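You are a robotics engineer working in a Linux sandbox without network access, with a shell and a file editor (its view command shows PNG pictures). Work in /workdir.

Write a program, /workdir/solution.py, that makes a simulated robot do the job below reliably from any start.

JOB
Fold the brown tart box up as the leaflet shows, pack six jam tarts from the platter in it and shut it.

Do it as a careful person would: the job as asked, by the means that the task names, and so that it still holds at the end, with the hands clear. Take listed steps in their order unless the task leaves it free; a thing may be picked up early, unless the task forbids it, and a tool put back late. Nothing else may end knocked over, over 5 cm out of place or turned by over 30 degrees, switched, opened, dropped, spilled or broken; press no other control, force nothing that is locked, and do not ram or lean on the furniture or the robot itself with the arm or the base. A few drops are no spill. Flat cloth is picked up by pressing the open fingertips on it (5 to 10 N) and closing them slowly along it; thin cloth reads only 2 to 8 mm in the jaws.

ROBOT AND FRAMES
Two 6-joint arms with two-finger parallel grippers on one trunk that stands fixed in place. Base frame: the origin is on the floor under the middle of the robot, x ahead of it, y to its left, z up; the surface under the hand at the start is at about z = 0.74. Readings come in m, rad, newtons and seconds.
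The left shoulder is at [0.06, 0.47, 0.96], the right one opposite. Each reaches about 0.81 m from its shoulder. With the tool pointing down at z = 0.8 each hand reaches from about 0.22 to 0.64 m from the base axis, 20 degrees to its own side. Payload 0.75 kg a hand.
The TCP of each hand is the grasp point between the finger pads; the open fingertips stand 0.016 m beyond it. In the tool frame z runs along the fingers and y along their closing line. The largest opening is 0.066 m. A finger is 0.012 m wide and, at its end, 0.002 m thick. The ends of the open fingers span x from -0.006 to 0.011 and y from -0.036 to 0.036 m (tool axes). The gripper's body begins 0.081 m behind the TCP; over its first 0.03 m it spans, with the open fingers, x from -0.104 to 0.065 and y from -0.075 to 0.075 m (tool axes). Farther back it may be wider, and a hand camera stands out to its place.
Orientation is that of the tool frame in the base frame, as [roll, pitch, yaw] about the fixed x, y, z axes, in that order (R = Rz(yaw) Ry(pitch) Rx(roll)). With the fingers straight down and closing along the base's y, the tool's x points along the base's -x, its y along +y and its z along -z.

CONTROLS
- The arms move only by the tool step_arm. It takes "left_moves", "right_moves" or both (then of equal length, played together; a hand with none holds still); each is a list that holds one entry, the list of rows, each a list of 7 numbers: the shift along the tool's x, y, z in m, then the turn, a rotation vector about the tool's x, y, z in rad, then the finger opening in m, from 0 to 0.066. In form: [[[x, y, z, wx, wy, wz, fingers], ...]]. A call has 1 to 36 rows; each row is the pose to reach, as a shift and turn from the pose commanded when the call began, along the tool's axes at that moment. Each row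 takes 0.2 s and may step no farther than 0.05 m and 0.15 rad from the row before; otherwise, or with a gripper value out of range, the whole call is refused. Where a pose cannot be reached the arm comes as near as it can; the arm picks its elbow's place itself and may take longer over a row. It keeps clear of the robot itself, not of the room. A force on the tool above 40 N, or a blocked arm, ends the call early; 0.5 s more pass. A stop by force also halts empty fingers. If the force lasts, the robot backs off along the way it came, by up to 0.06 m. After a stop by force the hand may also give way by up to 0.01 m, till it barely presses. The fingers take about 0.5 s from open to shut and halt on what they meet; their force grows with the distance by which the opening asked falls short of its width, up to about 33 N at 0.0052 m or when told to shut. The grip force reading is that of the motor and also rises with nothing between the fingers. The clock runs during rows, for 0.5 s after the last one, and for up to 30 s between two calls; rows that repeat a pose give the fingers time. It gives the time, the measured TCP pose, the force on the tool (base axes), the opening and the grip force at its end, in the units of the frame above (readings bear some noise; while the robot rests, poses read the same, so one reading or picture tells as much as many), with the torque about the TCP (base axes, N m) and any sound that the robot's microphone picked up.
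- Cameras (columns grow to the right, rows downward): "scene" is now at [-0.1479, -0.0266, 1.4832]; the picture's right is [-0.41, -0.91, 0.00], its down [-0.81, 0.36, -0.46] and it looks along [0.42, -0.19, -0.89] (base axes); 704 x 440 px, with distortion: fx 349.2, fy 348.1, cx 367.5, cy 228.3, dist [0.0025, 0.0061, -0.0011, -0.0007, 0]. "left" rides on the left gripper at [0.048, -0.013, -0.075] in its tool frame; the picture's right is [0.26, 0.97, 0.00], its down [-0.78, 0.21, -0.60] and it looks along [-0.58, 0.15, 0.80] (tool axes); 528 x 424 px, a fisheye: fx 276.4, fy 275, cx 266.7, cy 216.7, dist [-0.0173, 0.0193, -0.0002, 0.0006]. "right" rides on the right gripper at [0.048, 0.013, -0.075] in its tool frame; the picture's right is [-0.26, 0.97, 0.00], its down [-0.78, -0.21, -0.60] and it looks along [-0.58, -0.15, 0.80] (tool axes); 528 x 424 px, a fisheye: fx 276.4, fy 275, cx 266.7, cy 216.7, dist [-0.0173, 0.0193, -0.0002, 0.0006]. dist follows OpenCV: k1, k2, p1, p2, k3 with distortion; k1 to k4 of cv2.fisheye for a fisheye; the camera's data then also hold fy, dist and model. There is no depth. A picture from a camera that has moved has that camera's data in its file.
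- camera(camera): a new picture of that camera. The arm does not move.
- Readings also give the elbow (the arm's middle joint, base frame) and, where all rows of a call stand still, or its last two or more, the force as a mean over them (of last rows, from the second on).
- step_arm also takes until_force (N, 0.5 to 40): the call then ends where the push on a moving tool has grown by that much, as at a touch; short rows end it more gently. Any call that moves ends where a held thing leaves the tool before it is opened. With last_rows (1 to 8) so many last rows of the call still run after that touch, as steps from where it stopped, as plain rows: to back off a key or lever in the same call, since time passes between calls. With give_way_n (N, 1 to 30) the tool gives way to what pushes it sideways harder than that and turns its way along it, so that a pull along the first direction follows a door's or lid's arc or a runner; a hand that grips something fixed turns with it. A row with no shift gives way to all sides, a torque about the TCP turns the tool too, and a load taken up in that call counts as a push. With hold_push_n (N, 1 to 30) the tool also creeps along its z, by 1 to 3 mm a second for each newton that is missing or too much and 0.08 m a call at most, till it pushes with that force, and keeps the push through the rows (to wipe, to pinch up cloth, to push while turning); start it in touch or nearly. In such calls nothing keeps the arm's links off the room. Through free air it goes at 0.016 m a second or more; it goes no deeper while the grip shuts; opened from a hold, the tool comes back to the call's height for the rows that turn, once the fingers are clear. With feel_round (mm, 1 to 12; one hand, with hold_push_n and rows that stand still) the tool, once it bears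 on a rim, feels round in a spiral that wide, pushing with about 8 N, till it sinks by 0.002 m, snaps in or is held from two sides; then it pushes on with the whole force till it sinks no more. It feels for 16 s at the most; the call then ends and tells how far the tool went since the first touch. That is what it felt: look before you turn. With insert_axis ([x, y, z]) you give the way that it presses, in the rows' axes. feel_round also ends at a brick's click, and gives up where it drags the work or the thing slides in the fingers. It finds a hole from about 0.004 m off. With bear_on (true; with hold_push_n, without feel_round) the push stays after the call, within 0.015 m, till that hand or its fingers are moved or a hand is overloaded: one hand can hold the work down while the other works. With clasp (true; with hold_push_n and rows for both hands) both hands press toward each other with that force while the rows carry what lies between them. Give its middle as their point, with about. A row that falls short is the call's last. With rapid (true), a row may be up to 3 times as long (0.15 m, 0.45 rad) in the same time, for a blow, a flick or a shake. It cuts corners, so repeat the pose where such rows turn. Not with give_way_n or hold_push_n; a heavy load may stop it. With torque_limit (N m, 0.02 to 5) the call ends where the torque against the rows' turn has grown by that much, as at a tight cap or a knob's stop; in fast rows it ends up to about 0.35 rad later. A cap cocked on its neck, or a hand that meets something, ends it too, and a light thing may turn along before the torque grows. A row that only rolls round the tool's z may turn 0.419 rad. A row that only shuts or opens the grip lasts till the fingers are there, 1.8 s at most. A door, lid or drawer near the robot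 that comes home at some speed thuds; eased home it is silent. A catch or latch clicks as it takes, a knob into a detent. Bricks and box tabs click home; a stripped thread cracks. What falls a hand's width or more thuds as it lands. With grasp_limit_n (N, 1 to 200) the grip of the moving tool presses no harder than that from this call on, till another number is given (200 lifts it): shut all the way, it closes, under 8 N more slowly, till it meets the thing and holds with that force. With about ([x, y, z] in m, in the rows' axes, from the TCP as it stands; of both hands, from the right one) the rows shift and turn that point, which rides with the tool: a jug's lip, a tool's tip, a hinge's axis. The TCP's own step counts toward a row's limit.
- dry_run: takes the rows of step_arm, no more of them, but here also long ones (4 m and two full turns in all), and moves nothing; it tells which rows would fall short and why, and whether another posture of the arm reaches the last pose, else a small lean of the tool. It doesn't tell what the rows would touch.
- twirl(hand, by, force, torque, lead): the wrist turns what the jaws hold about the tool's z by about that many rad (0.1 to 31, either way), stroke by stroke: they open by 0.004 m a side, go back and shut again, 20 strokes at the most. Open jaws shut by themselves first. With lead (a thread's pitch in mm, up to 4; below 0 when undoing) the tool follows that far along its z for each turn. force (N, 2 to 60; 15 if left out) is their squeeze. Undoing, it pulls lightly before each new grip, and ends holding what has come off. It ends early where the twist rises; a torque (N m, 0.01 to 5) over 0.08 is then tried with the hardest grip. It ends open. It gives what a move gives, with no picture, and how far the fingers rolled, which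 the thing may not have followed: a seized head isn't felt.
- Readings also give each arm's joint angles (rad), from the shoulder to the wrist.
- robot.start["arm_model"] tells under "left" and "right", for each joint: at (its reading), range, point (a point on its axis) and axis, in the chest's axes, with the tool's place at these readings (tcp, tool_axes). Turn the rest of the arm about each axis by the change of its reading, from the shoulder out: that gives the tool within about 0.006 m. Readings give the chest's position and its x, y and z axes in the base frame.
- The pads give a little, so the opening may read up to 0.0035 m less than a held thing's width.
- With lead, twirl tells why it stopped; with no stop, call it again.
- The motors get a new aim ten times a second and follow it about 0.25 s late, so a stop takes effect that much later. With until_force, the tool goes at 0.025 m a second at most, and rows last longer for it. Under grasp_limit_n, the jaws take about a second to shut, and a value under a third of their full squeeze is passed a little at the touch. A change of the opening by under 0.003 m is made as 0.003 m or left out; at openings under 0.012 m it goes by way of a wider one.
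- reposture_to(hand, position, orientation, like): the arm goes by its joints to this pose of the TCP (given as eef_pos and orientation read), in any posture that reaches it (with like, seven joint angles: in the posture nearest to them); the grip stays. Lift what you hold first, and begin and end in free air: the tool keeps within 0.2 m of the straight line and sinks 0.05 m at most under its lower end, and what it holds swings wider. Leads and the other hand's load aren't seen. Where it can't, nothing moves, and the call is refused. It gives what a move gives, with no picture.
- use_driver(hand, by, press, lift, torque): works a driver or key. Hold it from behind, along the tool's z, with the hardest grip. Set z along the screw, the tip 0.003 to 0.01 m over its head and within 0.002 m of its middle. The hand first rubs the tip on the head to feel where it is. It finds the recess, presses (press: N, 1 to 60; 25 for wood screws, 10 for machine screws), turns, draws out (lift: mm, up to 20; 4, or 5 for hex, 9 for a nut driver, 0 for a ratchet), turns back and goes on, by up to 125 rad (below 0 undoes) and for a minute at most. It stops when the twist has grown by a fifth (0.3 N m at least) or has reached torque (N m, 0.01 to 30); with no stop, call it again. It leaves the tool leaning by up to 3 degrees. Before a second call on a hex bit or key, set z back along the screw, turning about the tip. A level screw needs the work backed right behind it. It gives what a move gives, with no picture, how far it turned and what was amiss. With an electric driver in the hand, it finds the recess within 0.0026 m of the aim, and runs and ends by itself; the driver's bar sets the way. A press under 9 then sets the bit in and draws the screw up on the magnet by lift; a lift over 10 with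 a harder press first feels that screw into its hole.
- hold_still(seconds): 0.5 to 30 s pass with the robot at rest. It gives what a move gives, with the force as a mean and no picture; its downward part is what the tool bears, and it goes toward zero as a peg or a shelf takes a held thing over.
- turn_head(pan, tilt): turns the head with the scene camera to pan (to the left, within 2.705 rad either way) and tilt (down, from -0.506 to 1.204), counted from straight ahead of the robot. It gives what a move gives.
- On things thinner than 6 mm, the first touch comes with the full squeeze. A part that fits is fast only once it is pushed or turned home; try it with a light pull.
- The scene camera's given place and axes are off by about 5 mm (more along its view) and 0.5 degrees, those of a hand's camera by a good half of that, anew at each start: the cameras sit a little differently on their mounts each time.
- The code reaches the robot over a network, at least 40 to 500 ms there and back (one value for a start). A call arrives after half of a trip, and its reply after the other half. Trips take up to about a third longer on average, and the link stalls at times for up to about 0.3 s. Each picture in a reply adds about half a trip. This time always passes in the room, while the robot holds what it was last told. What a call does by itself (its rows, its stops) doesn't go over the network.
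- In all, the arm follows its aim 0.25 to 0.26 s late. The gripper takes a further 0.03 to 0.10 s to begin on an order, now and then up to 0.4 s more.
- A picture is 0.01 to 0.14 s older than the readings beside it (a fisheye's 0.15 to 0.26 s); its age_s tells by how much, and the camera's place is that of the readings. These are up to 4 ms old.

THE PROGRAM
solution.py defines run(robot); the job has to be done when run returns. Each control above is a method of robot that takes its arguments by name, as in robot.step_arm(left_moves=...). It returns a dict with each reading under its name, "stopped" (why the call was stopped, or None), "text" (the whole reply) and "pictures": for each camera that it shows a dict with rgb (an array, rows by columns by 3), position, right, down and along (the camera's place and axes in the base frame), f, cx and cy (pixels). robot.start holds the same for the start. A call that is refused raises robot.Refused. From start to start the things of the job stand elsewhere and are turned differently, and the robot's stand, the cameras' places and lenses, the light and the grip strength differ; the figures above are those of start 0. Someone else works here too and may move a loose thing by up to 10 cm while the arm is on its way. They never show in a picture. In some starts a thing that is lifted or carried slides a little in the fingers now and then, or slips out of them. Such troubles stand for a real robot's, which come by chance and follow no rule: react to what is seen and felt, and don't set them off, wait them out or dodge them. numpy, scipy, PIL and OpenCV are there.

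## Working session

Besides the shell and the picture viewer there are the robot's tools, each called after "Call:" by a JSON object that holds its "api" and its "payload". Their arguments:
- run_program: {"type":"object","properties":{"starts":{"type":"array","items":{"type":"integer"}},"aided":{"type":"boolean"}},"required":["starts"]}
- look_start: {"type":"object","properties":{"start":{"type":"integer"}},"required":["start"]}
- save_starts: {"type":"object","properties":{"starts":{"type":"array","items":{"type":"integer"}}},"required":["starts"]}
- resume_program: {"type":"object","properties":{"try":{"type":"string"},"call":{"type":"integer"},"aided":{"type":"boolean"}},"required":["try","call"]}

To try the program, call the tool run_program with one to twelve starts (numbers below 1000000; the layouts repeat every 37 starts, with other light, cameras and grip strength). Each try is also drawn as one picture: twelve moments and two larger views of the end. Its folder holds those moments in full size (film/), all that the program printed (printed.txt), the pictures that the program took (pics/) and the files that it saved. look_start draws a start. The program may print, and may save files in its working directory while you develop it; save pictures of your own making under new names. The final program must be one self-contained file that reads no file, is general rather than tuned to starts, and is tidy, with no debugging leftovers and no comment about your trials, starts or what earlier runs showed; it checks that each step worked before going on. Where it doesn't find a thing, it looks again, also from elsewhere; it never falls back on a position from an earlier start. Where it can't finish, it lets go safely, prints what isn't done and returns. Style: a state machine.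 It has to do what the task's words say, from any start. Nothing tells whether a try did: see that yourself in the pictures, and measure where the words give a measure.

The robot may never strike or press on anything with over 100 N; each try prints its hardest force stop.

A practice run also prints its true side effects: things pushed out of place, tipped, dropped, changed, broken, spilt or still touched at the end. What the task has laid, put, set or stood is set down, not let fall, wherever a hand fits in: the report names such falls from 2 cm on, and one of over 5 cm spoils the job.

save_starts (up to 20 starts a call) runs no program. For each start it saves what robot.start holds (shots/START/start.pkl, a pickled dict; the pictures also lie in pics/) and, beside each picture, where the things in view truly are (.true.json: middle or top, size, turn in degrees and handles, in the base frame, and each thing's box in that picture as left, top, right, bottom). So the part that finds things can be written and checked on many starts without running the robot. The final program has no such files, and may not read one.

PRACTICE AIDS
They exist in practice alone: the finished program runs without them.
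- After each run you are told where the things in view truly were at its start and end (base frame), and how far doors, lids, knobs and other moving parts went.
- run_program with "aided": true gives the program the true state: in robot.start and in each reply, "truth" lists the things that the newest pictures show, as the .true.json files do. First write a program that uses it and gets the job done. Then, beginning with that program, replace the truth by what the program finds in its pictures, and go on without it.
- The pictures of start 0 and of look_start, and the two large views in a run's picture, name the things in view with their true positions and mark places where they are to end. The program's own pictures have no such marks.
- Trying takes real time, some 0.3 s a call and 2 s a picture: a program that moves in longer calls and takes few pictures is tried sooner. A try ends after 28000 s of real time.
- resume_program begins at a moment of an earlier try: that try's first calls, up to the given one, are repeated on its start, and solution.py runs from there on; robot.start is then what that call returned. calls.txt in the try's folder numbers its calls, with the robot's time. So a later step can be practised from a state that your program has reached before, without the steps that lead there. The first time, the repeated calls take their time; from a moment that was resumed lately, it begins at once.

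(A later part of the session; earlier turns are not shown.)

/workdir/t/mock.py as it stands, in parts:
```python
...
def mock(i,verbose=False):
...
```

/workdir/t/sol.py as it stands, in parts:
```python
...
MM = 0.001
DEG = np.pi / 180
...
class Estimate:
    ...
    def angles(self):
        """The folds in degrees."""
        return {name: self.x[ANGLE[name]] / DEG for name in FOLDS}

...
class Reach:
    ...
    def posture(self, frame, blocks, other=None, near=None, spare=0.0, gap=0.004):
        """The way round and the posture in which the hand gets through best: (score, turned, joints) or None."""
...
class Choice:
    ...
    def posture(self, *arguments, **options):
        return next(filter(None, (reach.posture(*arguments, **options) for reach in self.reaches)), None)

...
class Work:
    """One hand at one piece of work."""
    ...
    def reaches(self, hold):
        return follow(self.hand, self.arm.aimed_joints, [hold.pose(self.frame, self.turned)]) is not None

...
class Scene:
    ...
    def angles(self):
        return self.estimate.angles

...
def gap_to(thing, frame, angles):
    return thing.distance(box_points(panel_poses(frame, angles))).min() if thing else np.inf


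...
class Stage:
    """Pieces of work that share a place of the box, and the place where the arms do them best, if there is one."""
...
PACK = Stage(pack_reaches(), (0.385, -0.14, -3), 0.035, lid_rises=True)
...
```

```bash
cd /workdir/t; cat > dbg141.py <<'EOF'
from mock import *
omr=Stage.make_room
def mr(self,scene,*needed):
    if self is PACK:
        print('place',scene.estimate.place/[MM,MM,DEG],'gaps',[round(gap_to(t,scene.frame,scene.angles)*1e3) for t in scene.things],[bool(r.posture(scene.frame,scene.obstacles)) for r in needed],'cramped',scene.cramped,{k:round(v) for k,v in scene.angles.items()})
    return omr(self,scene,*needed)
Stage.make_room=mr
opath=Work.path
def path(self,holds,step):
    try: return opath(self,holds,step)
    except Trouble:
        print([(h.middle.round().tolist(),self.reaches(h)) for h in holds]);raise
Work.path=path
for i in (141,140): mock(i)
EOF
python dbg141.py 2>&1 | cut -c1-700; cat ../src/g_room.py | sed -n 1,114p
```

```text
place [ 420. -155.   -0.] gaps [19, 121, 250, 210, 89, 168, 133, 48] [True, True, True] cramped False {'front': 89, 'top': 85, 'inner': 94, 'back': 21, 'lid': -2, 'flap': 51, 'far side': 89, 'far front ear': 89, 'far back ear': 87, 'far wing': 90, 'near side': 89, 'near front ear': 89, 'near back ear': 87, 'near wing': 90}
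place [ 385. -140.   -3.] gaps [8, 164] [True, True, True, True] cramped False {'front': 89, 'top': 85, 'inner': 94, 'back': 21, 'lid': -2, 'flap': 51, 'far side': 89, 'far front ear': 89, 'far back ear': 87, 'far wing': 90, 'near side': 89, 'near front ear': 89, 'near back ear': 87, 'near wing': 90}
141 FAIL shut_lid the box can't be reached to move it ['shut_lid', 'mr', 'make_room', 'drag', 'move_box', 'slide_box'] learn_(357,-286,-23) raise_(395,-285,-1) break_(350,-285,-7) break_(425,-290,-3) break_(425,-320,-3) PUSHp[ 0. 40.] close_(398,-190,-8) fold_l(420,-155,-0) pack_t(385,-140,-3) shut_l(325,-170,7)
[([-88.0, 98.0, 11.0], True), ([-89.0, 98.0, 12.0], True), ([-90.0, 98.0, 13.0], True), ([-92.0, 98.0, 13.0], True), ([-93.0, 98.0, 14.0], True), ([-94.0, 98.0, 14.0], True), ([-96.0, 98.0, 14.0], True), ([-97.0, 98.0, 14.0], True), ([-98.0, 98.0, 14.0], False)]
140 FAIL raise_sides the right hand can't reach its work ['raise_sides', 'crease_side', 'do', 'path', 'path'] raise_(282,-197,4) PUSHl[0. 0.] PUSHp[ 0. 40.] raise_(365,-165,-11) raise_(380,-150,-16)
# ---------------------------------------------------------------- keeping clear

def lattice(low, high, spacing=25):
    """Points (m) over the faces of a block that is given in mm."""
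    ticks = [np.linspace(a, b, int(abs(b - a) / spacing) + 2) for a, b in zip(low, high)]
    points = np.array(list(itertools.product(*ticks)))
    return points[((points == low) | (points == high)).any(1)] * MM


HAND_BODY = np.vstack([lattice((-21, -76, -99), (28, 76, -76)), lattice((-40, -28, -135), (10, 28, -99), 40),
                       lattice((-115, -22, -135), (-62, 22, -95)), lattice((42, -23, -92), (63, 23, -71), 50),
                       lattice((-25, -30, -215), (25, 30, -160), 60)])
FINGER = np.array([(x0 + (x1 - x0) * t, y0 + (y1 - y0) * t, 16.2 - 68.2 * t) for t in np.linspace(0, 1, 11)
                   for x0, x1 in ((-1, -29), (9.3, 26)) for y0, y1 in ((0, 4), (3, 26))]) * MM
TIP_CENTRE = np.array([4.15, 0, 16.2]) * MM
LINK_RADIUS = 0.035


def hand_points(position, axes, width):
    finger = FINGER + [0, width / 2, 0]
    return position + np.vstack([finger, finger * [1, -1, 1], HAND_BODY]) @ axes.T


def arm_points(hand, q, width):
    """Points over the hand and along the links, and how thick the arm is at each."""
    position, axes, joints, _ = chain(hand, q)
    links = np.vstack([np.linspace(joints[1], joints[2], 5)[2:], np.linspace(joints[2], joints[3], 8)])
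    points = np.vstack([hand_points(position, axes, width), links])
    return points, LINK_RADIUS * (np.arange(len(points)) >= len(points) - len(links))


class Block:
    """An obstacle."""

    def __init__(self, centre, axes, half):
        self.centre, self.axes, self.half = np.asarray(centre, float), axes, np.asarray(half, float)

    def distance(self, points):
        beyond = abs((points - self.centre) @ self.axes) - self.half
        return np.linalg.norm(np.maximum(beyond, 0), axis=-1) + np.minimum(beyond.max(-1), 0)


class Tart:
    """A tart that stands at a spot, as an obstacle."""

    def __init__(self, spot):
        self.spot = spot

    def distance(self, points):
        offset = points - self.spot - TART_HEIGHT / 2 * EZ
        beyond = np.stack([np.hypot(offset[..., 0], offset[..., 1]) - TART_RADIUS,
                           abs(offset[..., 2]) - TART_HEIGHT / 2], -1)
        return np.linalg.norm(np.maximum(beyond, 0), axis=-1) + np.minimum(beyond.max(-1), 0)


TABLE = Block((0, 0, TABLE_Z - 0.5), np.eye(3), (2, 2, 0.5))
SHOULDER_PLATE = Block((-0.115, 0, 0.832), np.eye(3), (0.3, 0.65, 0.013))


def box_blocks(poses, margin=0.0):
    blocks = []
    for name, (r, t) in poses.items():
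        low, high = PANELS[name].outline.min(0), PANELS[name].outline.max(0)
        blocks.append(Block(t + r @ [*(low + high) / 2, 0], r, np.r_[(high - low) / 2, HALF_CARD] + margin))
    return blocks


def box_points(poses):
    """Points along the edges of the box's panels."""
    return np.vstack([EDGE_POINT[EDGE_PANEL == i][::3] @ poses[name][0].T + poses[name][1]
                      for i, name in enumerate(NAMES)])


def clearance(hand, postures, width, blocks, other=None):
    """For each posture, how near the arm comes to the blocks, to the other arm and, fingers apart, to the table."""
    arms = [arm_points(hand, q, w) for q, w in zip(postures, np.broadcast_to(width, len(postures)))]
    points, thick = np.array([a[0] for a in arms]), arms[0][1]
    gaps = np.min([block.distance(points) for block in blocks], axis=0)
    body = slice(2 * len(FINGER), None)
    gaps[:, body] = np.minimum(gaps[:, body], points[:, body, 2] - TABLE_Z)
    if other is not None:
        apart, nearest = cKDTree(other[0]).query(points)
        gaps = np.minimum(gaps, apart - other[1][nearest] - 0.012)
    return (gaps - thick).min(1)


def find_route(hand, start, goal, width, blocks, other):
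    """A free way between two postures: direct, or drawn back or raised at the ends, or by way of a rest pose."""
    def lead_outs(q):
        position, axes = forward(hand, q)
        ways = [[]]
        for shift in (-0.05 * axes[:, 2], 0.07 * EZ, 0.07 * EZ - 0.05 * axes[:, 2], 0.16 * EZ,
                      0.14 * EZ - 0.08 * unit((position - shoulder(hand)) * [1, 1, 0])):
            way = follow(hand, q, line((position, axes), (position + shift, axes), 0.04))
            if way is not None and abs(np.diff([q] + way, axis=0)).max() < 0.5:
                ways.append(way)
        return ways

    ends = clearance(hand, [start, goal], width, blocks, other)
    high = [inverse(hand, np.array([x, SIDE[hand] * y, 1.06]), DOWN) for x, y in ((0.33, 0.4), (0.3, 0.2))]
    routes = []
    for out, back, via in itertools.product(lead_outs(start), lead_outs(goal), [None] + high):
        a, b = ([start] + out)[-1], ([goal] + back)[-1]
        stops = [a, b] if via is None else [a, np.r_[via[:3], (a[3] + b[3]) / 2, via[4], (a[5] + b[5]) / 2], b]
        length = len(out) + len(back) + 9 * abs(np.diff(stops, axis=0)).max(1).sum()
        routes.append((length, out, stops, ([goal] + back)[-2::-1] if back else []))
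    routes.sort(key=lambda route: route[0])
    for berth, (_, out, stops, back) in itertools.product((0.03, 0.015), routes):
        route = out + [q for a, b in zip(stops, stops[1:]) for q in swing(hand, a, b)] + back
        growth = np.arange(len(route)) * berth / 7.5
        needed = np.minimum(berth, np.minimum(ends[0] + growth, ends[1] + growth[::-1]) - 0.002)
        if (clearance(hand, route, width, blocks, other) > needed).all():
            return route
    raise Trouble(f"the {hand} hand finds no free way")
```

```bash
cd /workdir; cmp solution.py dev/cand_157.py && echo same; wc -l solution.py src/*.py; ls
```

```text
same
  2994 solution.py
   123 src/a_geometry.py
   131 src/b_box.py
   115 src/c_pictures.py
    89 src/d_things.py
   340 src/e_estimate.py
   222 src/f_motion.py
   114 src/g_room.py
   246 src/h_holds.py
   181 src/i_scene.py
   252 src/j_placing.py
   286 src/k_tray.py
   192 src/l_front.py
   195 src/m_lid.py
   181 src/n_tarts.py
   301 src/o_machine.py
  5962 total
build.py
dev
lg.sh
lgu.sh
mk.py
pics
runs
shots
solution.py
src
start0
t
```

```bash
cd /workdir; cat src/j_placing.py src/n_tarts.py
```

```text
# ---------------------------------------------------------------- putting the box where the hands reach it

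def apart(a, b):
    """How far two places of the box are from each other, a turn counted at the distance of its corners."""
    return np.linalg.norm((np.asarray(a) - b) * [1, 1, 0.2], axis=-1)


def gap_to(thing, frame, angles):
    return thing.distance(box_points(panel_poses(frame, angles))).min() if thing else np.inf


def room_for_box(scene):
    """A function that tells how far the box would be from the things at a place; below 0 if off the bench."""
    flat, things = box_points(panel_poses(BASE, scene.angles)) - BASE[0], scene.things

    def room(place, nearest=0.0):
        outline = table_frame(place)[0] + flat @ rot_z(place[2]).T
        on_bench = (outline.min(0)[:2] > scene.bench_from).all() and outline[:, 0].min() > nearest
        return min(thing.distance(outline).min() for thing in things) if on_bench else -1

    return room


def suits(scene, reaches, spare=0.0):
    """Whether some work can be done where the box stands."""
    return all(reach.posture(scene.frame, scene.obstacles, spare=spare) for reach in reaches)


def standing_sides(scene):
    return [s for s in SIDES if scene.angles[SIDES[s] + " side"] > 55]


class Stage:
    """Pieces of work that share a place of the box, and the place where the arms do them best, if there is one."""

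    def __init__(self, reaches, place=None, leeway=1.0, lid_rises=False):
        self.reaches, self.leeway = reaches, leeway
        self.nearest = (SHOULDER_PLATE.centre + SHOULDER_PLATE.half)[0] * lid_rises
        self.place = place and np.array([place[0], place[1], place[2] * DEG])

    def choose(self, scene, reaches, thorough=False):
        """The nearest place to the best one that the box can be brought to and that suits some work."""
        start, room, obstacles, reaches = scene.estimate.place, room_for_box(scene), scene.obstacles, list(reaches)
        best = start.copy() if self.place is None else self.place.copy()
        on_the_way = min(room(start), 0.008) - 0.002
        for spare, grid in ((0.012, 0.015), (0.004, 0.015), (0.002, 0.006))[:2 + thorough]:
            turns = np.arange(-0.72, 0.72, 6 * grid) if standing_sides(scene) else [start[2] - best[2]]
            shifts = np.arange(-0.15, 0.151, grid), np.arange(-0.15, 0.151, 0.015)
            places = best + list(itertools.product(*shifts, turns))
            places = places[np.argsort(apart(places, best))]
            for place in places[apart(places, best) < apart(places[0], best) + 0.15]:
                if room(place, self.nearest) < 0.003 + 1.25 * spare:
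                    continue
                failed = next((r for r in reaches if not r.posture(table_frame(place), obstacles, spare=spare)), None)
                if failed:
                    reaches.sort(key=lambda reach: reach is not failed)
                elif all(room(start + (place - start) * t) > on_the_way for t in (0.2, 0.4, 0.6, 0.8)):
                    return place
        return None

    def take_up(self, scene, whole):
        """Brings the box to the best place for the whole stage, pushing things a little aside if it has to."""
        target = self.choose(scene, whole)
        best = scene.frame if self.place is None else table_frame(self.place)
        for name in PUSHES:
            if target is None and name not in scene.pushed and gap_to(getattr(scene, name), best, scene.angles) < 0.06:
                push_aside(scene, name)
                target = self.choose(scene, whole)
        scene.stage, scene.cramped = self, target is None
        if target is not None and (apart(scene.estimate.place, target) > self.leeway or not suits(scene, whole, 0.004)):
            move_box(scene, target)

    def make_room(self, scene, *needed):
        """Sees to it that the box stands where the next piece of work can be done, and if it can be the rest."""
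        whole, needed = self.reaches + list(needed), needed or self.reaches
        if scene.stage is not self:
            self.take_up(scene, whole)
        for attempt in range(3):
            gap = min(gap_to(thing, scene.frame, scene.angles) for thing in scene.things)
            if suits(scene, needed) and (attempt or gap > 0.009):
                return
            target = None if scene.cramped else self.choose(scene, whole)
            scene.cramped = target is None
            target = self.choose(scene, needed, thorough=True) if scene.cramped else target
            if target is None or apart(target, scene.estimate.place) < 0.005 and suits(scene, needed):
                break
            move_box(scene, target)
        if not suits(scene, needed):
            raise Trouble("there is no room to work on the box")


def sliding(hold, start, target):
    """The holds that take the box from one place to another."""
    shift = np.r_[target[:2] - start[:2], 0] @ rot_z(start[2]) / MM
    turn = wrap(target[2] - start[2]) / DEG
    count = int(max(np.linalg.norm(shift) / 15, abs(turn) / 3.5)) + 2
    return [hold.swung(np.zeros(3), EZ, turn * t).moved(shift * t) for t in np.linspace(0, 1, count)]


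def sliding_reach(scene, holds, start, target):
    """The reach of the first of some holds by which the right hand can slide the box, or None."""
    reaches = [Reach("right", [first.drawn_back(60), first, last, last.drawn_back(60)])
               for first, *_, last in (sliding(hold, start, target) for hold in holds)]
    return next((reach for spare in (0.01, 0.002) for reach in reaches
                 if reach.posture(table_frame(start), scene.obstacles, spare=spare)), None)


def wall_holds(scene):
    return [side_hold(s, min(scene.angles[SIDES[s] + " side"] + bent, 92), y, lean, 20).opened(26 + bent)
            for bent in (0, 10, 20) for s in standing_sides(scene)
            for y, lean in ((-10, 0), (-30, -18), (10, 18), (-35, -35), (45, 0))]


FLOOR_HOLDS = [Hold((0, y, 3.5), -EZ, closing, 60) for y in (0, -50) for closing in (EX, EY)]


def slide_box(scene, target, by_wall):
    """Slides the box with the right hand: by a side wall, or under the fingertips, which can't turn it."""
    start = scene.estimate.place
    target = target if by_wall else np.r_[target[:2], start[2]]
    reach = sliding_reach(scene, wall_holds(scene) if by_wall else FLOOR_HOLDS, start, target)
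    if reach is None:
        raise Trouble("the box can't be reached to move it")
    work, hold = Work(scene, reach), reach.holds[1]
    work.approach(reach.holds[0])
    start, cargo = scene.estimate.place, [scene.in_box_frame(spot) * MM for spot in scene.tarts if scene.holds(spot)]
    scene.tarts = [spot for spot in scene.tarts if not scene.holds(spot)]
    if by_wall:
        way = sliding(hold.but(width=3, grip=0), start, target)
        work.arrive(hold)
        work.take_card(way[0])
        scene.estimate.put_box(target, 6 * MM)
        work.carry(way)
        work.let_go(hold.width, 60)
    else:
        way = sliding(hold, start, np.r_[target[:2], start[2]])
        push = 7 * unit(way[-1].middle - way[0].middle) - 23 * EZ
        work.arrive(hold.drawn_back(5))
        scene.estimate.put_box(target, 10 * MM)
        work.do([hold.but(push=12 * -EZ)] + [hold.but(push=push) for hold in way[:1] + way + way[-1:]], rest=0)
        work.lift_off(100)
    scene.look("right")
    scene.tarts += [scene.frame[0] + scene.frame[1] @ spot for spot in cargo]


def move_box(scene, target):
    """Brings the box to a place; where a side wall can't be held all the way, it is turned nearer to the robot."""
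    scene.park("left")
    start, walls, room = scene.estimate.place, wall_holds(scene), room_for_box(scene)
    if sliding_reach(scene, walls, start, target):
        return slide_box(scene, target, by_wall=True)
    if walls and abs(wrap(target[2] - start[2])) > 3 * DEG:
        for shift in itertools.product(-np.arange(0, 0.13, 0.02), (0, 0.02, -0.02), [0]):
            spot, turned = start + shift, np.r_[(start + shift)[:2], target[2]]
            if min(room(spot), room(turned)) > min(room(start), 0.008) - 0.002 \
                    and sliding_reach(scene, walls, spot, turned):
                if np.any(shift):
                    slide_box(scene, spot, by_wall=False)
                slide_box(scene, turned, by_wall=True)
                break
    if apart(np.r_[target[:2], scene.estimate.place[2]], scene.estimate.place) > 0.003:
        slide_box(scene, target, by_wall=False)


def platter_pushes(platter):
    """The way to push the platter, and holds for shut fingers on its edge, in line with its middle."""
    edge = platter.centre - BASE[0] - min(platter.half[:2] / (abs(platter.axes[1, :2]) + 1e-6)) * EY
    away = unit((platter.centre - shoulder("right")) * (1, 1, 0))
    return EY, [Hold(edge / MM + (0, -4, 5), sind(lean) * away - cosd(lean) * EZ, EY, 0) for lean in (10, 20, 30)]


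def leaflet_pushes(leaflet):
    """The way to push the leaflet, and holds for shut fingers low on its face, toward its left end."""
    face, back = leaflet.centre - BASE[0] + leaflet.axes @ (-0.044, 0.07, -0.07), unit(leaflet.axes[:, 0] * (1, 1, 0))
    return back, [Hold(face / MM, sind(lean) * back - cosd(lean) * EZ, cross(EZ, back), 0) for lean in (48, 40, 32)]


PUSHES = {"leaflet": leaflet_pushes, "platter": platter_pushes}
ASIDE = 40      # how far a thing is pushed to make room, which leaves it about in its place


def stroke(touch, way, depth):
    return [touch.moved(shift * way + rise * EZ)
            for shift, rise in ((-22, 70), (-22, 0), (depth, 0), (depth - 12, 0), (depth - 22, 70))]


def push_aside(scene, name):
    """Pushes the platter or the leaflet in short strokes, and sees after each how far it has gone."""
    scene.park(*HANDS)
    scene.see_things(scene.rig.picture("scene"))
    scene.pushed.add(name)
    start, (way, touches) = getattr(scene, name).centre, PUSHES[name](getattr(scene, name))
    for attempt in range(2):
        blocks = [block for block in box_blocks(scene.estimate.poses()) if block.centre[2] > TABLE_Z + 4 * MM]
        blocks += [SHOULDER_PLATE] + [scene.leaflet] * bool(name == "platter" and scene.leaflet)
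        usable = [touch for touch in touches
                  if Reach("right", stroke(touch, way, ASIDE + 20)).posture(BASE, blocks, spare=0.003)]
        if usable:
            break
        farther = scene.estimate.place - 0.03 * way
        if attempt or room_for_box(scene)(farther) < 0.008:
            return
        move_box(scene, farther)
    depth = gone = 0
    for total in ASIDE * np.array([0.5, 0.85, 1]):
        depth = min(depth + total - gone, ASIDE + 20)
        above, before, *push, lifted = stroke(usable[0], way, depth)
        work = Work(scene, Reach("right", stroke(usable[0], way, ASIDE + 20)), BASE, blocks)
        work.approach(above, look=False)
        work.arrive(before)
        getattr(scene, name).centre = start + total * MM * way
        work.do(push, step=0.006)
        work.do([lifted])
        scene.park("right")
        scene.see_things(scene.rig.picture("scene"))
        gone = np.clip(np.linalg.norm(getattr(scene, name).centre - start) / MM, total - 14, ASIDE)
    scene.look(spread=10 * MM)


# ---------------------------------------------------------------- learning the arms' errors

# Views of the box: the hand camera's place, what it looks at, and its turn.
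VIEWS = {"right": (((-100, 80, 200), (0, 60, 0), 35), ((80, 0, 170), (0, 40, 0), -35),
                   ((-50, -250, 200), (0, -200, 0), 75), ((0, -190, 130), (0, -90, 0), 0)),
         "left": (((0, 280, 240), (0, 80, 0), 0), ((-60, 220, 200), (0, 100, 0), 40),
                  ((-70, 270, 170), (0, 100, 0), -30), ((-110, 210, 130), (-20, 110, 0), 90))}


def view_hold(hand, eye, target, turn):
    """The hold from which a hand's camera has a target just beyond the fingertips."""
    sight = tool_axes(np.array([-0.2, 0.15 * SIDE[hand], 0.9]), EY)
    axes = tool_axes(np.subtract(target, eye), rot_z(turn * DEG) @ EY) @ sight.T
    return Hold(eye + axes @ (-44, 13 * SIDE[hand], 91), axes[:, 2], axes[:, 1], 66)


def calibrate(scene, hand, views):
    """Looks at the box from several postures, which tells how the arm and its camera are off."""
    used = 0
    for view in views:
        reach = Reach(hand, [view_hold(hand, *view)], ways=(1,))
        if not reach.posture(scene.frame, scene.obstacles, gap=0.025):
            continue
        Work(scene, reach).approach(reach.holds[0], look=False)
        pictures = [scene.rig.picture("scene"), scene.rig.picture(hand)]
        scene.estimate.fit_fingers(pictures[1], scene.rig.arms[hand].width)
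        fit = Fit(scene.estimate, pictures)
        if fit.agreement()[1] > 0.7:
            used += 1
        else:
            fit.undo()
            scene.look()
    return used
# ---------------------------------------------------------------- the tarts
# Spots are where a tart's foot stands, in the base frame.

BOX_SPOTS = [(x, y) for y in (-64, -7, 54) for x in (37, -37)]
BOX_FLOOR = np.array(list(itertools.product(range(-46, 47, 3), range(-66, 55, 3))))
GENTLE = 3          # the squeeze for a tart
CARRY_HEIGHT = 54


def box_spot(scene, x, y):
    origin, axes = scene.frame
    return origin + axes @ (x, y, 3) * MM


def packed(scene, spot):
    """Whether a tart stands in the box, clear of where the wings and the flap come down."""
    x, y, _ = scene.in_box_frame(spot)
    return abs(x) < 60 and -73 < y < 63


def free_spots(scene):
    """The places in the box that are still to be filled, shifted away from tarts that stand a little off theirs."""
    spots = np.array([box_spot(scene, x, y) for x, y in BOX_FLOOR])
    room = np.min([np.linalg.norm((spots - tart)[:, :2], axis=1) for tart in scene.tarts], axis=0) / MM
    free = []
    for place in BOX_SPOTS:
        shift = np.linalg.norm(BOX_FLOOR - place, axis=1)
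        score = np.where((shift < 16) & (room > 47), np.minimum(room, 56) - 0.3 * shift, 0)
        free += [spots[score.argmax()]] * int(score.max() > 0)
    return free or [spots[room.argmax()]] * int(room.max() > 47)


def find_all_tarts(scene):
    """With the hands out of the way, looks for tarts on the platter, in the box and on the bench."""
    scene.park(*HANDS)
    scene.look()
    found = []
    for gaze in GAZES:
        if gaze is not GAZES[0]:
            scene.rig.turn_head(gaze)
        picture = scene.rig.picture("scene")
        scene.see_things(picture)
        for spot in find_tarts(picture, (0.15, -0.7), (0.8, 0.6), TABLE_Z + PLATTER_HEIGHT):
            height = 3 * MM if scene.holds(spot) else PLATTER_HEIGHT * (scene.platter.distance(spot) < 0.002)
            spot = picture.eye + (spot + TART_HEIGHT * EZ - picture.eye) * (
                (TABLE_Z + height + TART_HEIGHT - picture.eye[2]) / (spot[2] + TART_HEIGHT - picture.eye[2]))
            if scene.leaflet is None or scene.leaflet.distance(spot) > 0.01:
                if all(np.linalg.norm((spot - other)[:2]) > 0.035 for other in found):
                    found.append(spot - TART_HEIGHT * EZ)
        if len(found) >= 6:
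            break
    if gaze is not GAZES[0]:
        scene.rig.turn_head(GAZES[0])
    scene.tarts = found[:6]


def tart_hold(spot, bearing, lean, width, grip=None, lift=0):
    """The fingers about a tart, leaning toward a bearing."""
    out = rot_z(bearing) @ EX
    along = -(cosd(lean) * EZ + sind(lean) * out)
    return Hold((spot - BASE[0]) / MM + (12.5 + lift) * EZ + 7.5 * along, along, cross(EZ, out), width, grip=grip)


class Move:
    """How one hand carries a tart from one spot to another."""

    def __init__(self, hand, start, end, bearings, lean):
        self.hand, self.start, self.end, self.bearings, self.lean = hand, start, end, bearings, lean

    def at_start(self, width, grip=None, lift=0):
        return tart_hold(self.start, self.bearings[0], self.lean, width, grip, lift)

    def at_end(self, width, grip=None, lift=0):
        return tart_hold(self.end, self.bearings[1], self.lean, width, grip, lift)

    def aloft(self):
        return [at(50, 0, CARRY_HEIGHT - (spot[2] - TABLE_Z) / MM)
                for at, spot in ((self.at_start, self.start), (self.at_end, self.end))]

    def reach(self):
        return Reach(self.hand, [self.at_start(66, lift=70), self.at_start(66), *self.aloft(), self.at_end(58, lift=1),
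                                 self.at_end(58, lift=70)])

    def blocks(self, scene):
        others = [Tart(spot) for spot in scene.tarts if np.linalg.norm(spot - self.start) > 0.03]
        poses = scene.estimate.poses()
        back_ears = {name: pose for name, pose in poses.items() if name.endswith("back ear")}
        walls = box_blocks(poses)[1:] + box_blocks(back_ears, 5 * MM)
        return [SHOULDER_PLATE] + [scene.leaflet] * bool(scene.leaflet) + walls + others


def plan_move(scene, hand, start, end, steepest):
    """The most upright way for a hand to carry a tart between two spots; None if there is none."""
    square = scene.estimate.place[2] + SIDE[hand] * np.pi / 2
    toward = [np.arctan2(*(shoulder(hand) - spot)[1::-1]) for spot in (start, end)]
    for lean in [lean for lean in (0, 10, 17, 24, 31, 37) if lean <= steepest]:
        options = []
        for bearings in itertools.product(*((square, (square + way) / 2, way) for way in toward)):
            move = Move(hand, start, end, bearings, lean)
            best = move.reach().posture(BASE, move.blocks(scene), spare=0.003, gap=0.001)
            options += [(best[0], move)] if best else []
        if options:
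            return max(options, key=lambda option: option[0])[1]
    return None


def next_move(scene):
    """Fills the spots that the left hand can't reach first, handing tarts on by way of spots that both reach."""
    def vacant(spot):
        return all(np.linalg.norm((spot - tart)[:2]) > 0.07 for tart in scene.tarts)

    def from_left(spot):
        return np.linalg.norm(spot - shoulder("left"))

    free = sorted(free_spots(scene), key=from_left, reverse=True)
    if not free:
        raise Trouble("there is no room for another tart in the box")
    loose = sorted((spot for spot in scene.tarts if not packed(scene, spot)), key=from_left, reverse=True)
    waiting = [spot for spot in scene.tarts if packed(scene, spot) and from_left(spot) < from_left(free[0]) - 0.02]
    on_platter = [scene.platter.centre + scene.platter.axes @ (x, y, PLATTER_HEIGHT)
                  for x in (-0.05, 0, 0.05) for y in np.linspace(-0.1, 0.1, 5)]
    relays = free[:0:-1][:2] + sorted(filter(vacant, on_platter),
                                      key=lambda spot: np.linalg.norm(spot - shoulder("right")))[:2]
    for steepest in (24, 31, 37):
        for hand, starts in (("left", loose), ("right", loose + waiting)):
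            for start in starts:
                move = plan_move(scene, hand, start, free[0], steepest)
                if move:
                    return move
        for relay in relays:
            if plan_move(scene, "right", relay, free[0], steepest):
                for start in loose:
                    move = plan_move(scene, "left", start, relay, steepest)
                    if move:
                        return move
    raise Trouble("no hand can bring a tart to its place")


def spot_tart(scene, hand, spot):
    """Where the hand's camera shows the tart that should stand at a spot."""
    found = find_tarts(scene.rig.picture(hand), spot[:2] - 0.07, spot[:2] + 0.07, spot[2])
    found = [tart for tart in found if np.linalg.norm(tart - spot) < 0.028]
    if not found:
        raise Trouble("a tart isn't where it should be")
    return found[0]


def move_tart(scene, move):
    hand, other = move.hand, scene.rig.arms[OTHER[move.hand]]
    if not move.reach().posture(BASE, [SHOULDER_PLATE], scene.other_arm(hand), gap=0.04):
        scene.park(other.hand)
    work = Work(scene, move.reach(), BASE, move.blocks(scene))
    work.approach(move.at_start(66, lift=70), look=False)
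    scene.tarts = [spot for spot in scene.tarts if spot is not move.start]
    move.start = spot_tart(scene, hand, move.start)
    work.arrive(move.at_start(66, lift=28))
    move.start = spot_tart(scene, hand, move.start)
    work.do([move.at_start(66, lift=28), move.at_start(66)])
    work.do([move.at_start(50, 0)] * 6, GENTLE)
    if not 36 < work.width < 52:
        raise Trouble("a tart slipped from the fingers")
    work.carry(move.aloft() + [move.at_end(50, 0, 25)], GENTLE, step=0.03)
    miss = (work.fingertip() - work.last.middle) * (1, 1, 0)
    miss *= next((share for share in (1, 0.5) if work.reaches(move.at_end(50).moved(-1.3 * share * miss))), 0)
    work.carry([move.at_end(50, 0, lift).moved(-miss) for lift in (20, 8, 0.5)], GENTLE)
    if work.width < 30:
        raise Trouble("a tart slipped from the fingers")
    work.do([move.at_end(58, lift=0.5).moved(-miss)] * 3 + [move.at_end(58, lift=70)], rest=2)
    scene.tarts.append(spot_tart(scene, hand, move.end))


def pack_reaches():
    corner = Hold((-37, 53, 8), (0, -sind(24), -cosd(24)), EX, 58)
    return [Reach("left", [corner.moved(70 * EZ), corner]), brace_reach(CLEAR_OF_FLAP)] + shut_reaches()


def lid_stands_open(scene):
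    """Whether the scene camera sees tarts in the box."""
    middle = scene.frame[0][:2]
    spots = find_tarts(scene.rig.picture("scene"), middle - 0.12, middle + 0.12, TABLE_Z + 3 * MM)
    return sum(map(scene.holds, spots)) > 1
```

```bash
cd /workdir; cat src/k_tray.py
```

```text
# ---------------------------------------------------------------- the side walls and their ears

def ear_name(s, end):
    return f"{SIDES[s]} {'front' if end > 0 else 'back'} ear"


# How far from its hinge an ear's edge is taken, try by try: it stands higher farther out, but gives way more.
LEVERS = (8.6, 10.2, 11.8)


def pinch_seam(s, end, kind, lever=LEVERS[0]):
    """Where a flat flap is pinched up: an ear, the side wall by that ear's edge, or by its own edge."""
    ear, inset = (56.1, 5.5) if end > 0 else (51.4, 8)
    return {"ear": (Seam(s * 114, end * EAR_Y, end * EY, ear), inset),
            "lever": (Seam(s * SIDE_X, end * (EAR_Y + lever), s * EX, 41.6), 12),
            "wall": (Seam(s * SIDE_X, end * 70, s * EX, 43.5), 12)}[kind]


def pinch_reach(s, end, kind):
    seam, inset = pinch_seam(s, end, kind)
    return Reach("right", [seam.hold(-inset, z, lean, min(66, seam.length + inset + 5))
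                           for z, lean in ((70, 0), (3.5, -3), (3.5, 20), (3.5, 40))])


def pinch_up(scene, s, end, kind):
    """One fingertip pins the card inside a crease; the other pad takes the flap's edge and rolls it up."""
    seam, inset = pinch_seam(s, end, kind, LEVERS[scene.pinches[s, kind] % len(LEVERS)])
    scene.pinches[s, kind] += 1
    fold = ear_name(s, end) if kind == "ear" else SIDES[s] + " side"
    squeeze, most = (5 if kind == "ear" else 10), (40 if kind == "wall" else 38)

    def pinned(lean, width, grip=None, push=PIN, z=3.5):
        return seam.hold(-inset, z, lean, min(66, width), grip=grip, push=push)

    work = Work(scene, pinch_reach(s, end, kind))
    work.approach(pinned(0, seam.length + inset + 5, push=0, z=70))
    angle = scene.angles[fold]
    span = inset + seam.length * cosd(angle) + 1.5 * sind(angle)
    lean = -1.8 / (span + 5) / DEG
    work.arrive(pinned(lean, span + 5, push=0, z=7))
    scene.expect({ear_name(s, end): (scene.angles[ear_name(s, end)], 5), fold: (angle + 13, 9)})
    work.do([pinned(lean, span + 5, push=0, z=4)] + [pinned(lean, span + 5)] * 3
            + [pinned(lean, span, span - 8)] * 6, squeeze, rest=0)
    held = work.width
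    kept = work.do([pinned(a, held - max(a, 0) * 0.08, held - 11) for a in steps(lean, 24, 3.5)], squeeze, rest=0)
    held, lean = work.width, 24
    if kept:
        kept = work.do([pinned(a, held - (a - 24) * 0.15, held - 12) for a in steps(24, most, 4)], 5)
        held, lean = work.width, most
    if kept:
        inset = (seam.origin - work.fingertip(-1)) @ seam.out
        work.do([pinned(a, held, held - 9, 0.7 * PIN) for a in steps(most, most - 20, 6)], 5, rest=0)
        lean = most - 20
    work.do([pinned(lean, held + 3, push=PIN / 2), pinned(lean, held + 6, push=0, z=6),
             pinned(lean, held + 12, push=0, z=15), pinned(lean, held + 12, push=0, z=65)], 5, rest=2)
    scene.look("right", 6 * MM)


def wall_seam(s, end):
    return Seam(s * SIDE_X, end * EAR_Y, s * EX, 43.5)


def crease_reach(s, end):
    seam = wall_seam(s, end)
    return Reach("right", [seam.hold(-3, 70, 0, 52), seam.hold(-3, 5, 0, 52), seam.on_flap(115, 20),
                           seam.on_flap(137, 15)])


def crease_side(scene, s, end, most=137):
    """Clamps a raised side wall across its ear's hinge and folds it far over, so that it stays up."""
    seam, fold = wall_seam(s, end), SIDES[s] + " side"
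    work = Work(scene, crease_reach(s, end))
    work.approach(seam.hold(-3, 70, 0, 52))
    angle = scene.angles[fold]
    wide, radius = seam.length * cosd(angle) + 14, max(seam.length * (1 - sind(angle)), 14)
    work.arrive(seam.hold(-3, 5.5, 0, wide))
    scene.expect({fold: (angle + 10, 12), ear_name(s, end): (10, 8)})
    if work.clamp([seam.hold(-3 + 1.5 * t, 5.5 + (radius - 5.5) * t * t, 0, wide + (3 - wide) * t,
                             grip=max(0, wide - (3 + wide) * t)) for t in steps(0, 1, 1 / 8)], widest=10):
        radius = work.fingertip()[2] - 8.5
        scene.expect({fold: (72, 6)})
        work.do([seam.on_flap(a, radius) for a in [*steps(90, most - 6, 5), most - 6, *steps(most - 6, most, 2)]])
        work.do([seam.on_flap(a, radius + 5) for a in steps(most, 82, 6.5)], rest=0)
    work.let_go(26, 60)
    scene.look("right", 8 * MM)


# The sweeping fingertip's way round a corner, inward of the side wall and beyond its end, and the hand's lean.
SWEEP = ((-24, 7, 4), (-17, 16, 4), (-9, 23, 4), (0, 27, 4), (9, 27, 4), (17, 23, 5), (24, 16, 5), (29, 8, 6),
         (32, 0, 7), (34, -7, 8), (35, -13, 9), (35, -18, 10), (34, -22, 11))
SWEEP_BACK = ((33, -10, 9), (31, 4, 7), (29, 18, 6), (27, 30, 5))


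def corner_hold(s, end, inward, beyond, lean, z=3.5, push=PIN, out=0.0):
    """One fingertip pins the floor near a corner; the other stands as from a pair of compasses.

    Both keep farther `out` while the second is outside a side wall that stands low."""
    span = np.array([-s * (inward - 30 + out * np.interp(inward, (-20, 15), (0, 1))), end * (beyond + 30), 0.0])
    seam = Seam(s * (SIDE_X - 30 + out), end * (EAR_Y - 30), unit(span))
    return seam.hold(0, z, lean, min(66, np.linalg.norm(span)), push=push)


def sweep_reach(s, end):
    return Reach("right", [corner_hold(s, end, *SWEEP[0], z=80)] + [corner_hold(s, end, *key) for key in SWEEP[::3]])


def sweep_ear(scene, s, end):
    """Sweeps an ear round its hinge into the box."""
    def hold(key, z=3.5, push=0):
        return corner_hold(s, end, *key, z, push, np.clip(43.5 * cosd(scene.angles[side]) - 16, 0, 12))

    work, side = Work(scene, sweep_reach(s, end)), SIDES[s] + " side"
    work.approach(hold(SWEEP[0], 80))
    work.arrive(hold(SWEEP[0], 8))
    scene.expect({ear_name(s, end): (62, 12), side: (scene.angles[side], 4)})
    work.do([hold(SWEEP[0], 4)] + [hold(key, push=PIN - 2) for key in SWEEP[:1] + SWEEP + SWEEP[-1:] * 3]
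            + [hold(key, push=PIN / 2) for key in SWEEP_BACK], rest=0)
    work.do([hold(SWEEP_BACK[-1], z) for z in (6, 80)], rest=2)
    scene.look("right", 5 * MM)


def pin_reach(lean, bearing, y=125):
    """The left fingertips on the flat front wall, leaning toward their shoulder."""
    way = np.r_[heading(bearing), 0]
    pin = Hold((0, y, 3.5), -(cosd(lean) * EZ + sind(lean) * way), cross(way, EZ), 10, push=PIN)
    return Reach("left", [pin.drawn_back(80), pin])


PIN_FRONT = Choice(pin_reach, list(itertools.product((18, 26, 34, 42), (120, 100, 140))))


def hold_box_down(scene, reach):
    """Has the left hand press on the box, and keep pressing while the right one works."""
    if scene.steady and scene.steady[1] == scene.rig.stops and scene.steady[0].arm.force[2] > 8:
        return
    scene.let_box_go()
    if clearance("left", [scene.rig.arms["left"].true_joints], OPEN, [TABLE], scene.other_arm("left"))[0] < 0.05 \
            or not reach.posture(scene.frame, scene.obstacles, scene.other_arm("left"), gap=0.03):
        scene.park("right")
    work, hold = Work(scene, reach), reach.holds[-1]
    work.approach(reach.holds[0])
    work.arrive(hold.moved(7 * EZ).but(push=0))
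    work.do([hold.moved(2 * EZ).but(push=0), hold.but(push=hold.push / 2), hold, hold])
    scene.steady = (work, scene.rig.stops)
    if abs(work.fingertip()[2] - hold.middle[2]) > 6:
        raise Trouble("the left hand doesn't bear on the box")


def vee_hold(s, ear, extra=0):
    """The fingers astride a back corner, one on the side wall and one on the ear."""
    side, name = SIDES[s] + " side", ear_name(s, -1)
    poses = panel_poses((np.zeros(3), np.eye(3)), {side: 88, name: ear})
    a, b, apex = (poses[panel][1] / MM + poses[panel][0] @ (s * (SIDE_X + 26), y - EAR_Y, -1.5)
                  for panel, y in ((side, 34), (name, -34), (side, 0)))
    up = poses[side][0] @ (s * EX)
    across = cross(up, unit(b - a))
    return Hold((a + b) / 2 + 10 * across * np.sign(across @ (apex - a)), -up, b - a,
                min(66, np.linalg.norm(b - a) + extra))


def vee_entry(s, side, ear):
    return vee_hold(s, ear, 6).moved((s * (43.5 * cosd(side) + 7), -8, 0))


def squeeze_reach(s):
    first = vee_entry(s, 71, 63)
    return Reach("right", [first.drawn_back(55), first] + [vee_hold(s, ear) for ear in (66, 120, 165)])


def squeeze_ear(scene, s, most):
    """Squeezes a back ear against its side wall, so that it stays square and the back wall can pass it."""
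    side, name = SIDES[s] + " side", ear_name(s, -1)
    work = Work(scene, squeeze_reach(s))
    work.approach(vee_entry(s, scene.angles[side], scene.angles[name]).drawn_back(55))
    ear = scene.angles[name]
    first = vee_entry(s, scene.angles[side], ear)
    work.arrive(first)
    scene.expect({name: (87, 8), side: (scene.angles[side], 4)})
    work.do([first.moved(-s * 10 * EX)] + [vee_hold(s, a, -2) for a in steps(ear, 115, 5)]
            + [vee_hold(s, a, np.interp(a, (140, most), (-2, 0))) for a in steps(115, most, 5)], rest=2)
    work.do([vee_hold(s, a) for a in steps(most, 85, 8)] + [first, first.drawn_back(55)], rest=2)
    scene.look("right", 3 * MM)


def side_reaches(s, end):
    return [pinch_reach(s, end, kind) for kind in ("ear", "lever", "wall")] + [crease_reach(s, end)]


EAR_REACHES = [PIN_FRONT] + [squeeze_reach(s) for s in SIDES] + [sweep_reach(s, end) for s in SIDES for end in (1, -1)]

# ---------------------------------------------------------------- breaking the long creases

def tipped_forward(s, lean, angle, side=76):
    """The fingers on a side wall of the tipped box.  It turns between them, so that they stay nearly upright."""
    hold = side_hold(s, side, -40, np.interp(angle, (0, 50), (lean, -30)), 27).swung((0, FRONT_Y, 1.5), -EX, angle)
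    return hold.moved(10 * hold.axes[:, 2])


def front_crease_reach(s, lean):
    first = tipped_forward(s, lean, 0).opened(28)
    return Reach("right", [first.drawn_back(50), first] + [tipped_forward(s, lean, a) for a in (26, 52)])


FRONT_CREASE = Choice(front_crease_reach, ((-1, 5), (-1, -8), (1, -10), (1, -25)))
PIN_CREASE = Choice(pin_reach, [(lean, bearing, 118) for bearing in (112, 97) for lean in (28, 35, 42)])


def break_front_crease(scene, most=52):
    """Tips the box up by a side wall while the front wall is held down, so that this then stands off the table."""
    hold_box_down(scene, PIN_CREASE.pick(scene)[1])
    (s, lean), reach = FRONT_CREASE.pick(scene)
    work, side = Work(scene, reach), SIDES[s] + " side"
    first = tipped_forward(s, lean, 0, min(76, scene.angles[side] + 8))
    work.approach(first.opened(28).drawn_back(50))
    work.arrive(first.opened(28))
    work.take_card(first)
    scene.expect({"front": (20, 9), "top": (2, 3), side: (scene.angles[side], 3),
                  **{ear_name(k, 1): (scene.angles[ear_name(k, 1)], 4) for k in SIDES}})
    work.carry([tipped_forward(s, lean, a) for a in [*steps(0, most, 4), most, *steps(most, 24, 5)]], 14)
    scene.let_box_go()
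    work.carry([tipped_forward(s, lean, a) for a in steps(24, 0, 4)] + [first], 14)
    work.let_go(28, 50)
    scene.park("left")
    scene.look("right", 6 * MM)


def curl_holds(front, most=118, out=20):
    """From astride the raised front flap: clamping its inner wall and folding that over on the table."""
    seam, slant = Seam(-30, FRONT_Y, EY), front + out
    crease, down, up = seam.point(0, 1.5) + 49.8 * seam.toward(front), seam.point(49.8, 1.5), seam.point(46, 14)
    wide, radius = 37.3 * cosd(slant) + 5 * sind(slant) + 9, 39.3 - 37.3 * sind(slant)
    along, closing = -seam.toward(90 - out), seam.toward(-out)
    start = crease + 4 * seam.toward(front) + 3.5 * seam.toward(front + 90)
    end = crease - radius * along - 1.5 * closing
    clamp = [Hold(start + (end - start) * t * t, along, closing, wide + (3 - wide) * t, -1,
                  grip=max(0, wide - (3 + wide) * t)) for t in np.linspace(0, 1, 8)]
    fold = ([seam.on_flap(90 - out + (10 + out) * t, radius, crease + (down - crease) * t, push=12 * t)
             for t in steps(0, 1, 1 / 6)]
            + [seam.on_flap(a, radius, down, push=12) for a in [100, 100, *steps(100, most, 5), most, most]])
    back = [seam.on_flap(most + (105 - most) * t, radius, down + (up - down) * t * t) for t in steps(0, 1, 1 / 6)]
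    return clamp, fold, back


def curl_reach():
    clamp, fold, _ = curl_holds(24)
    return Reach("right", [clamp[0].drawn_back(50), clamp[0], fold[3], fold[-1]])


def curl_inner_wall(scene):
    work = Work(scene, curl_reach())
    work.approach(curl_holds(scene.angles["front"])[0][0].drawn_back(50))
    clamp, fold, back = curl_holds(scene.angles["front"])
    work.arrive(clamp[0])
    scene.expect({"front": (15, 5), "top": (1, 2), "inner": (50, 14)})
    if work.clamp(clamp[1:]):
        work.do(fold + back, rest=0)
    work.let_go(22, 65)
    scene.look("right", 8 * MM)


def tipped_back(ear, angle, side=80):
    hold = on_panel("near front ear", {"near side": side, "near front ear": ear}, (-SIDE_X - 18, EAR_Y + 30, 0),
                    (cosd(12), -sind(12), 0), push=np.interp(angle, (68, 82), (0, 16)))
    return hold.swung((0, BACK_Y, 1.5), EX, angle).moved(np.interp(angle, (0, 15, 65, 80), (0, 2, 2, 0)) * EZ)


def back_crease_reach():
    first = tipped_back(63, 0, 71).opened(24)
    return Reach("right", [first.drawn_back(70), first, tipped_back(63, 46), tipped_back(63, 92)])


def break_back_crease(scene, most=92):
    """Tips the tray up over its back crease by a front ear, so that the lid stands off the table."""
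    def first():
        return tipped_back(scene.angles["near front ear"], 0, scene.angles["near side"])

    work = Work(scene, back_crease_reach())
    work.approach(first().opened(24).drawn_back(70))
    ear = scene.angles["near front ear"]
    work.do([first().opened(24)], rest=0)
    work.take_card(first())
    scene.expect({"back": (24, 9), "lid": (-1, 4), "near front ear": (ear, 4),
                  "near side": (scene.angles["near side"], 4)})
    work.carry([tipped_back(ear, a) for a in [*steps(0, most, 5), most, most, *steps(most, 0, 6)]])
    work.let_go()
    scene.look("right", 8 * MM)
```

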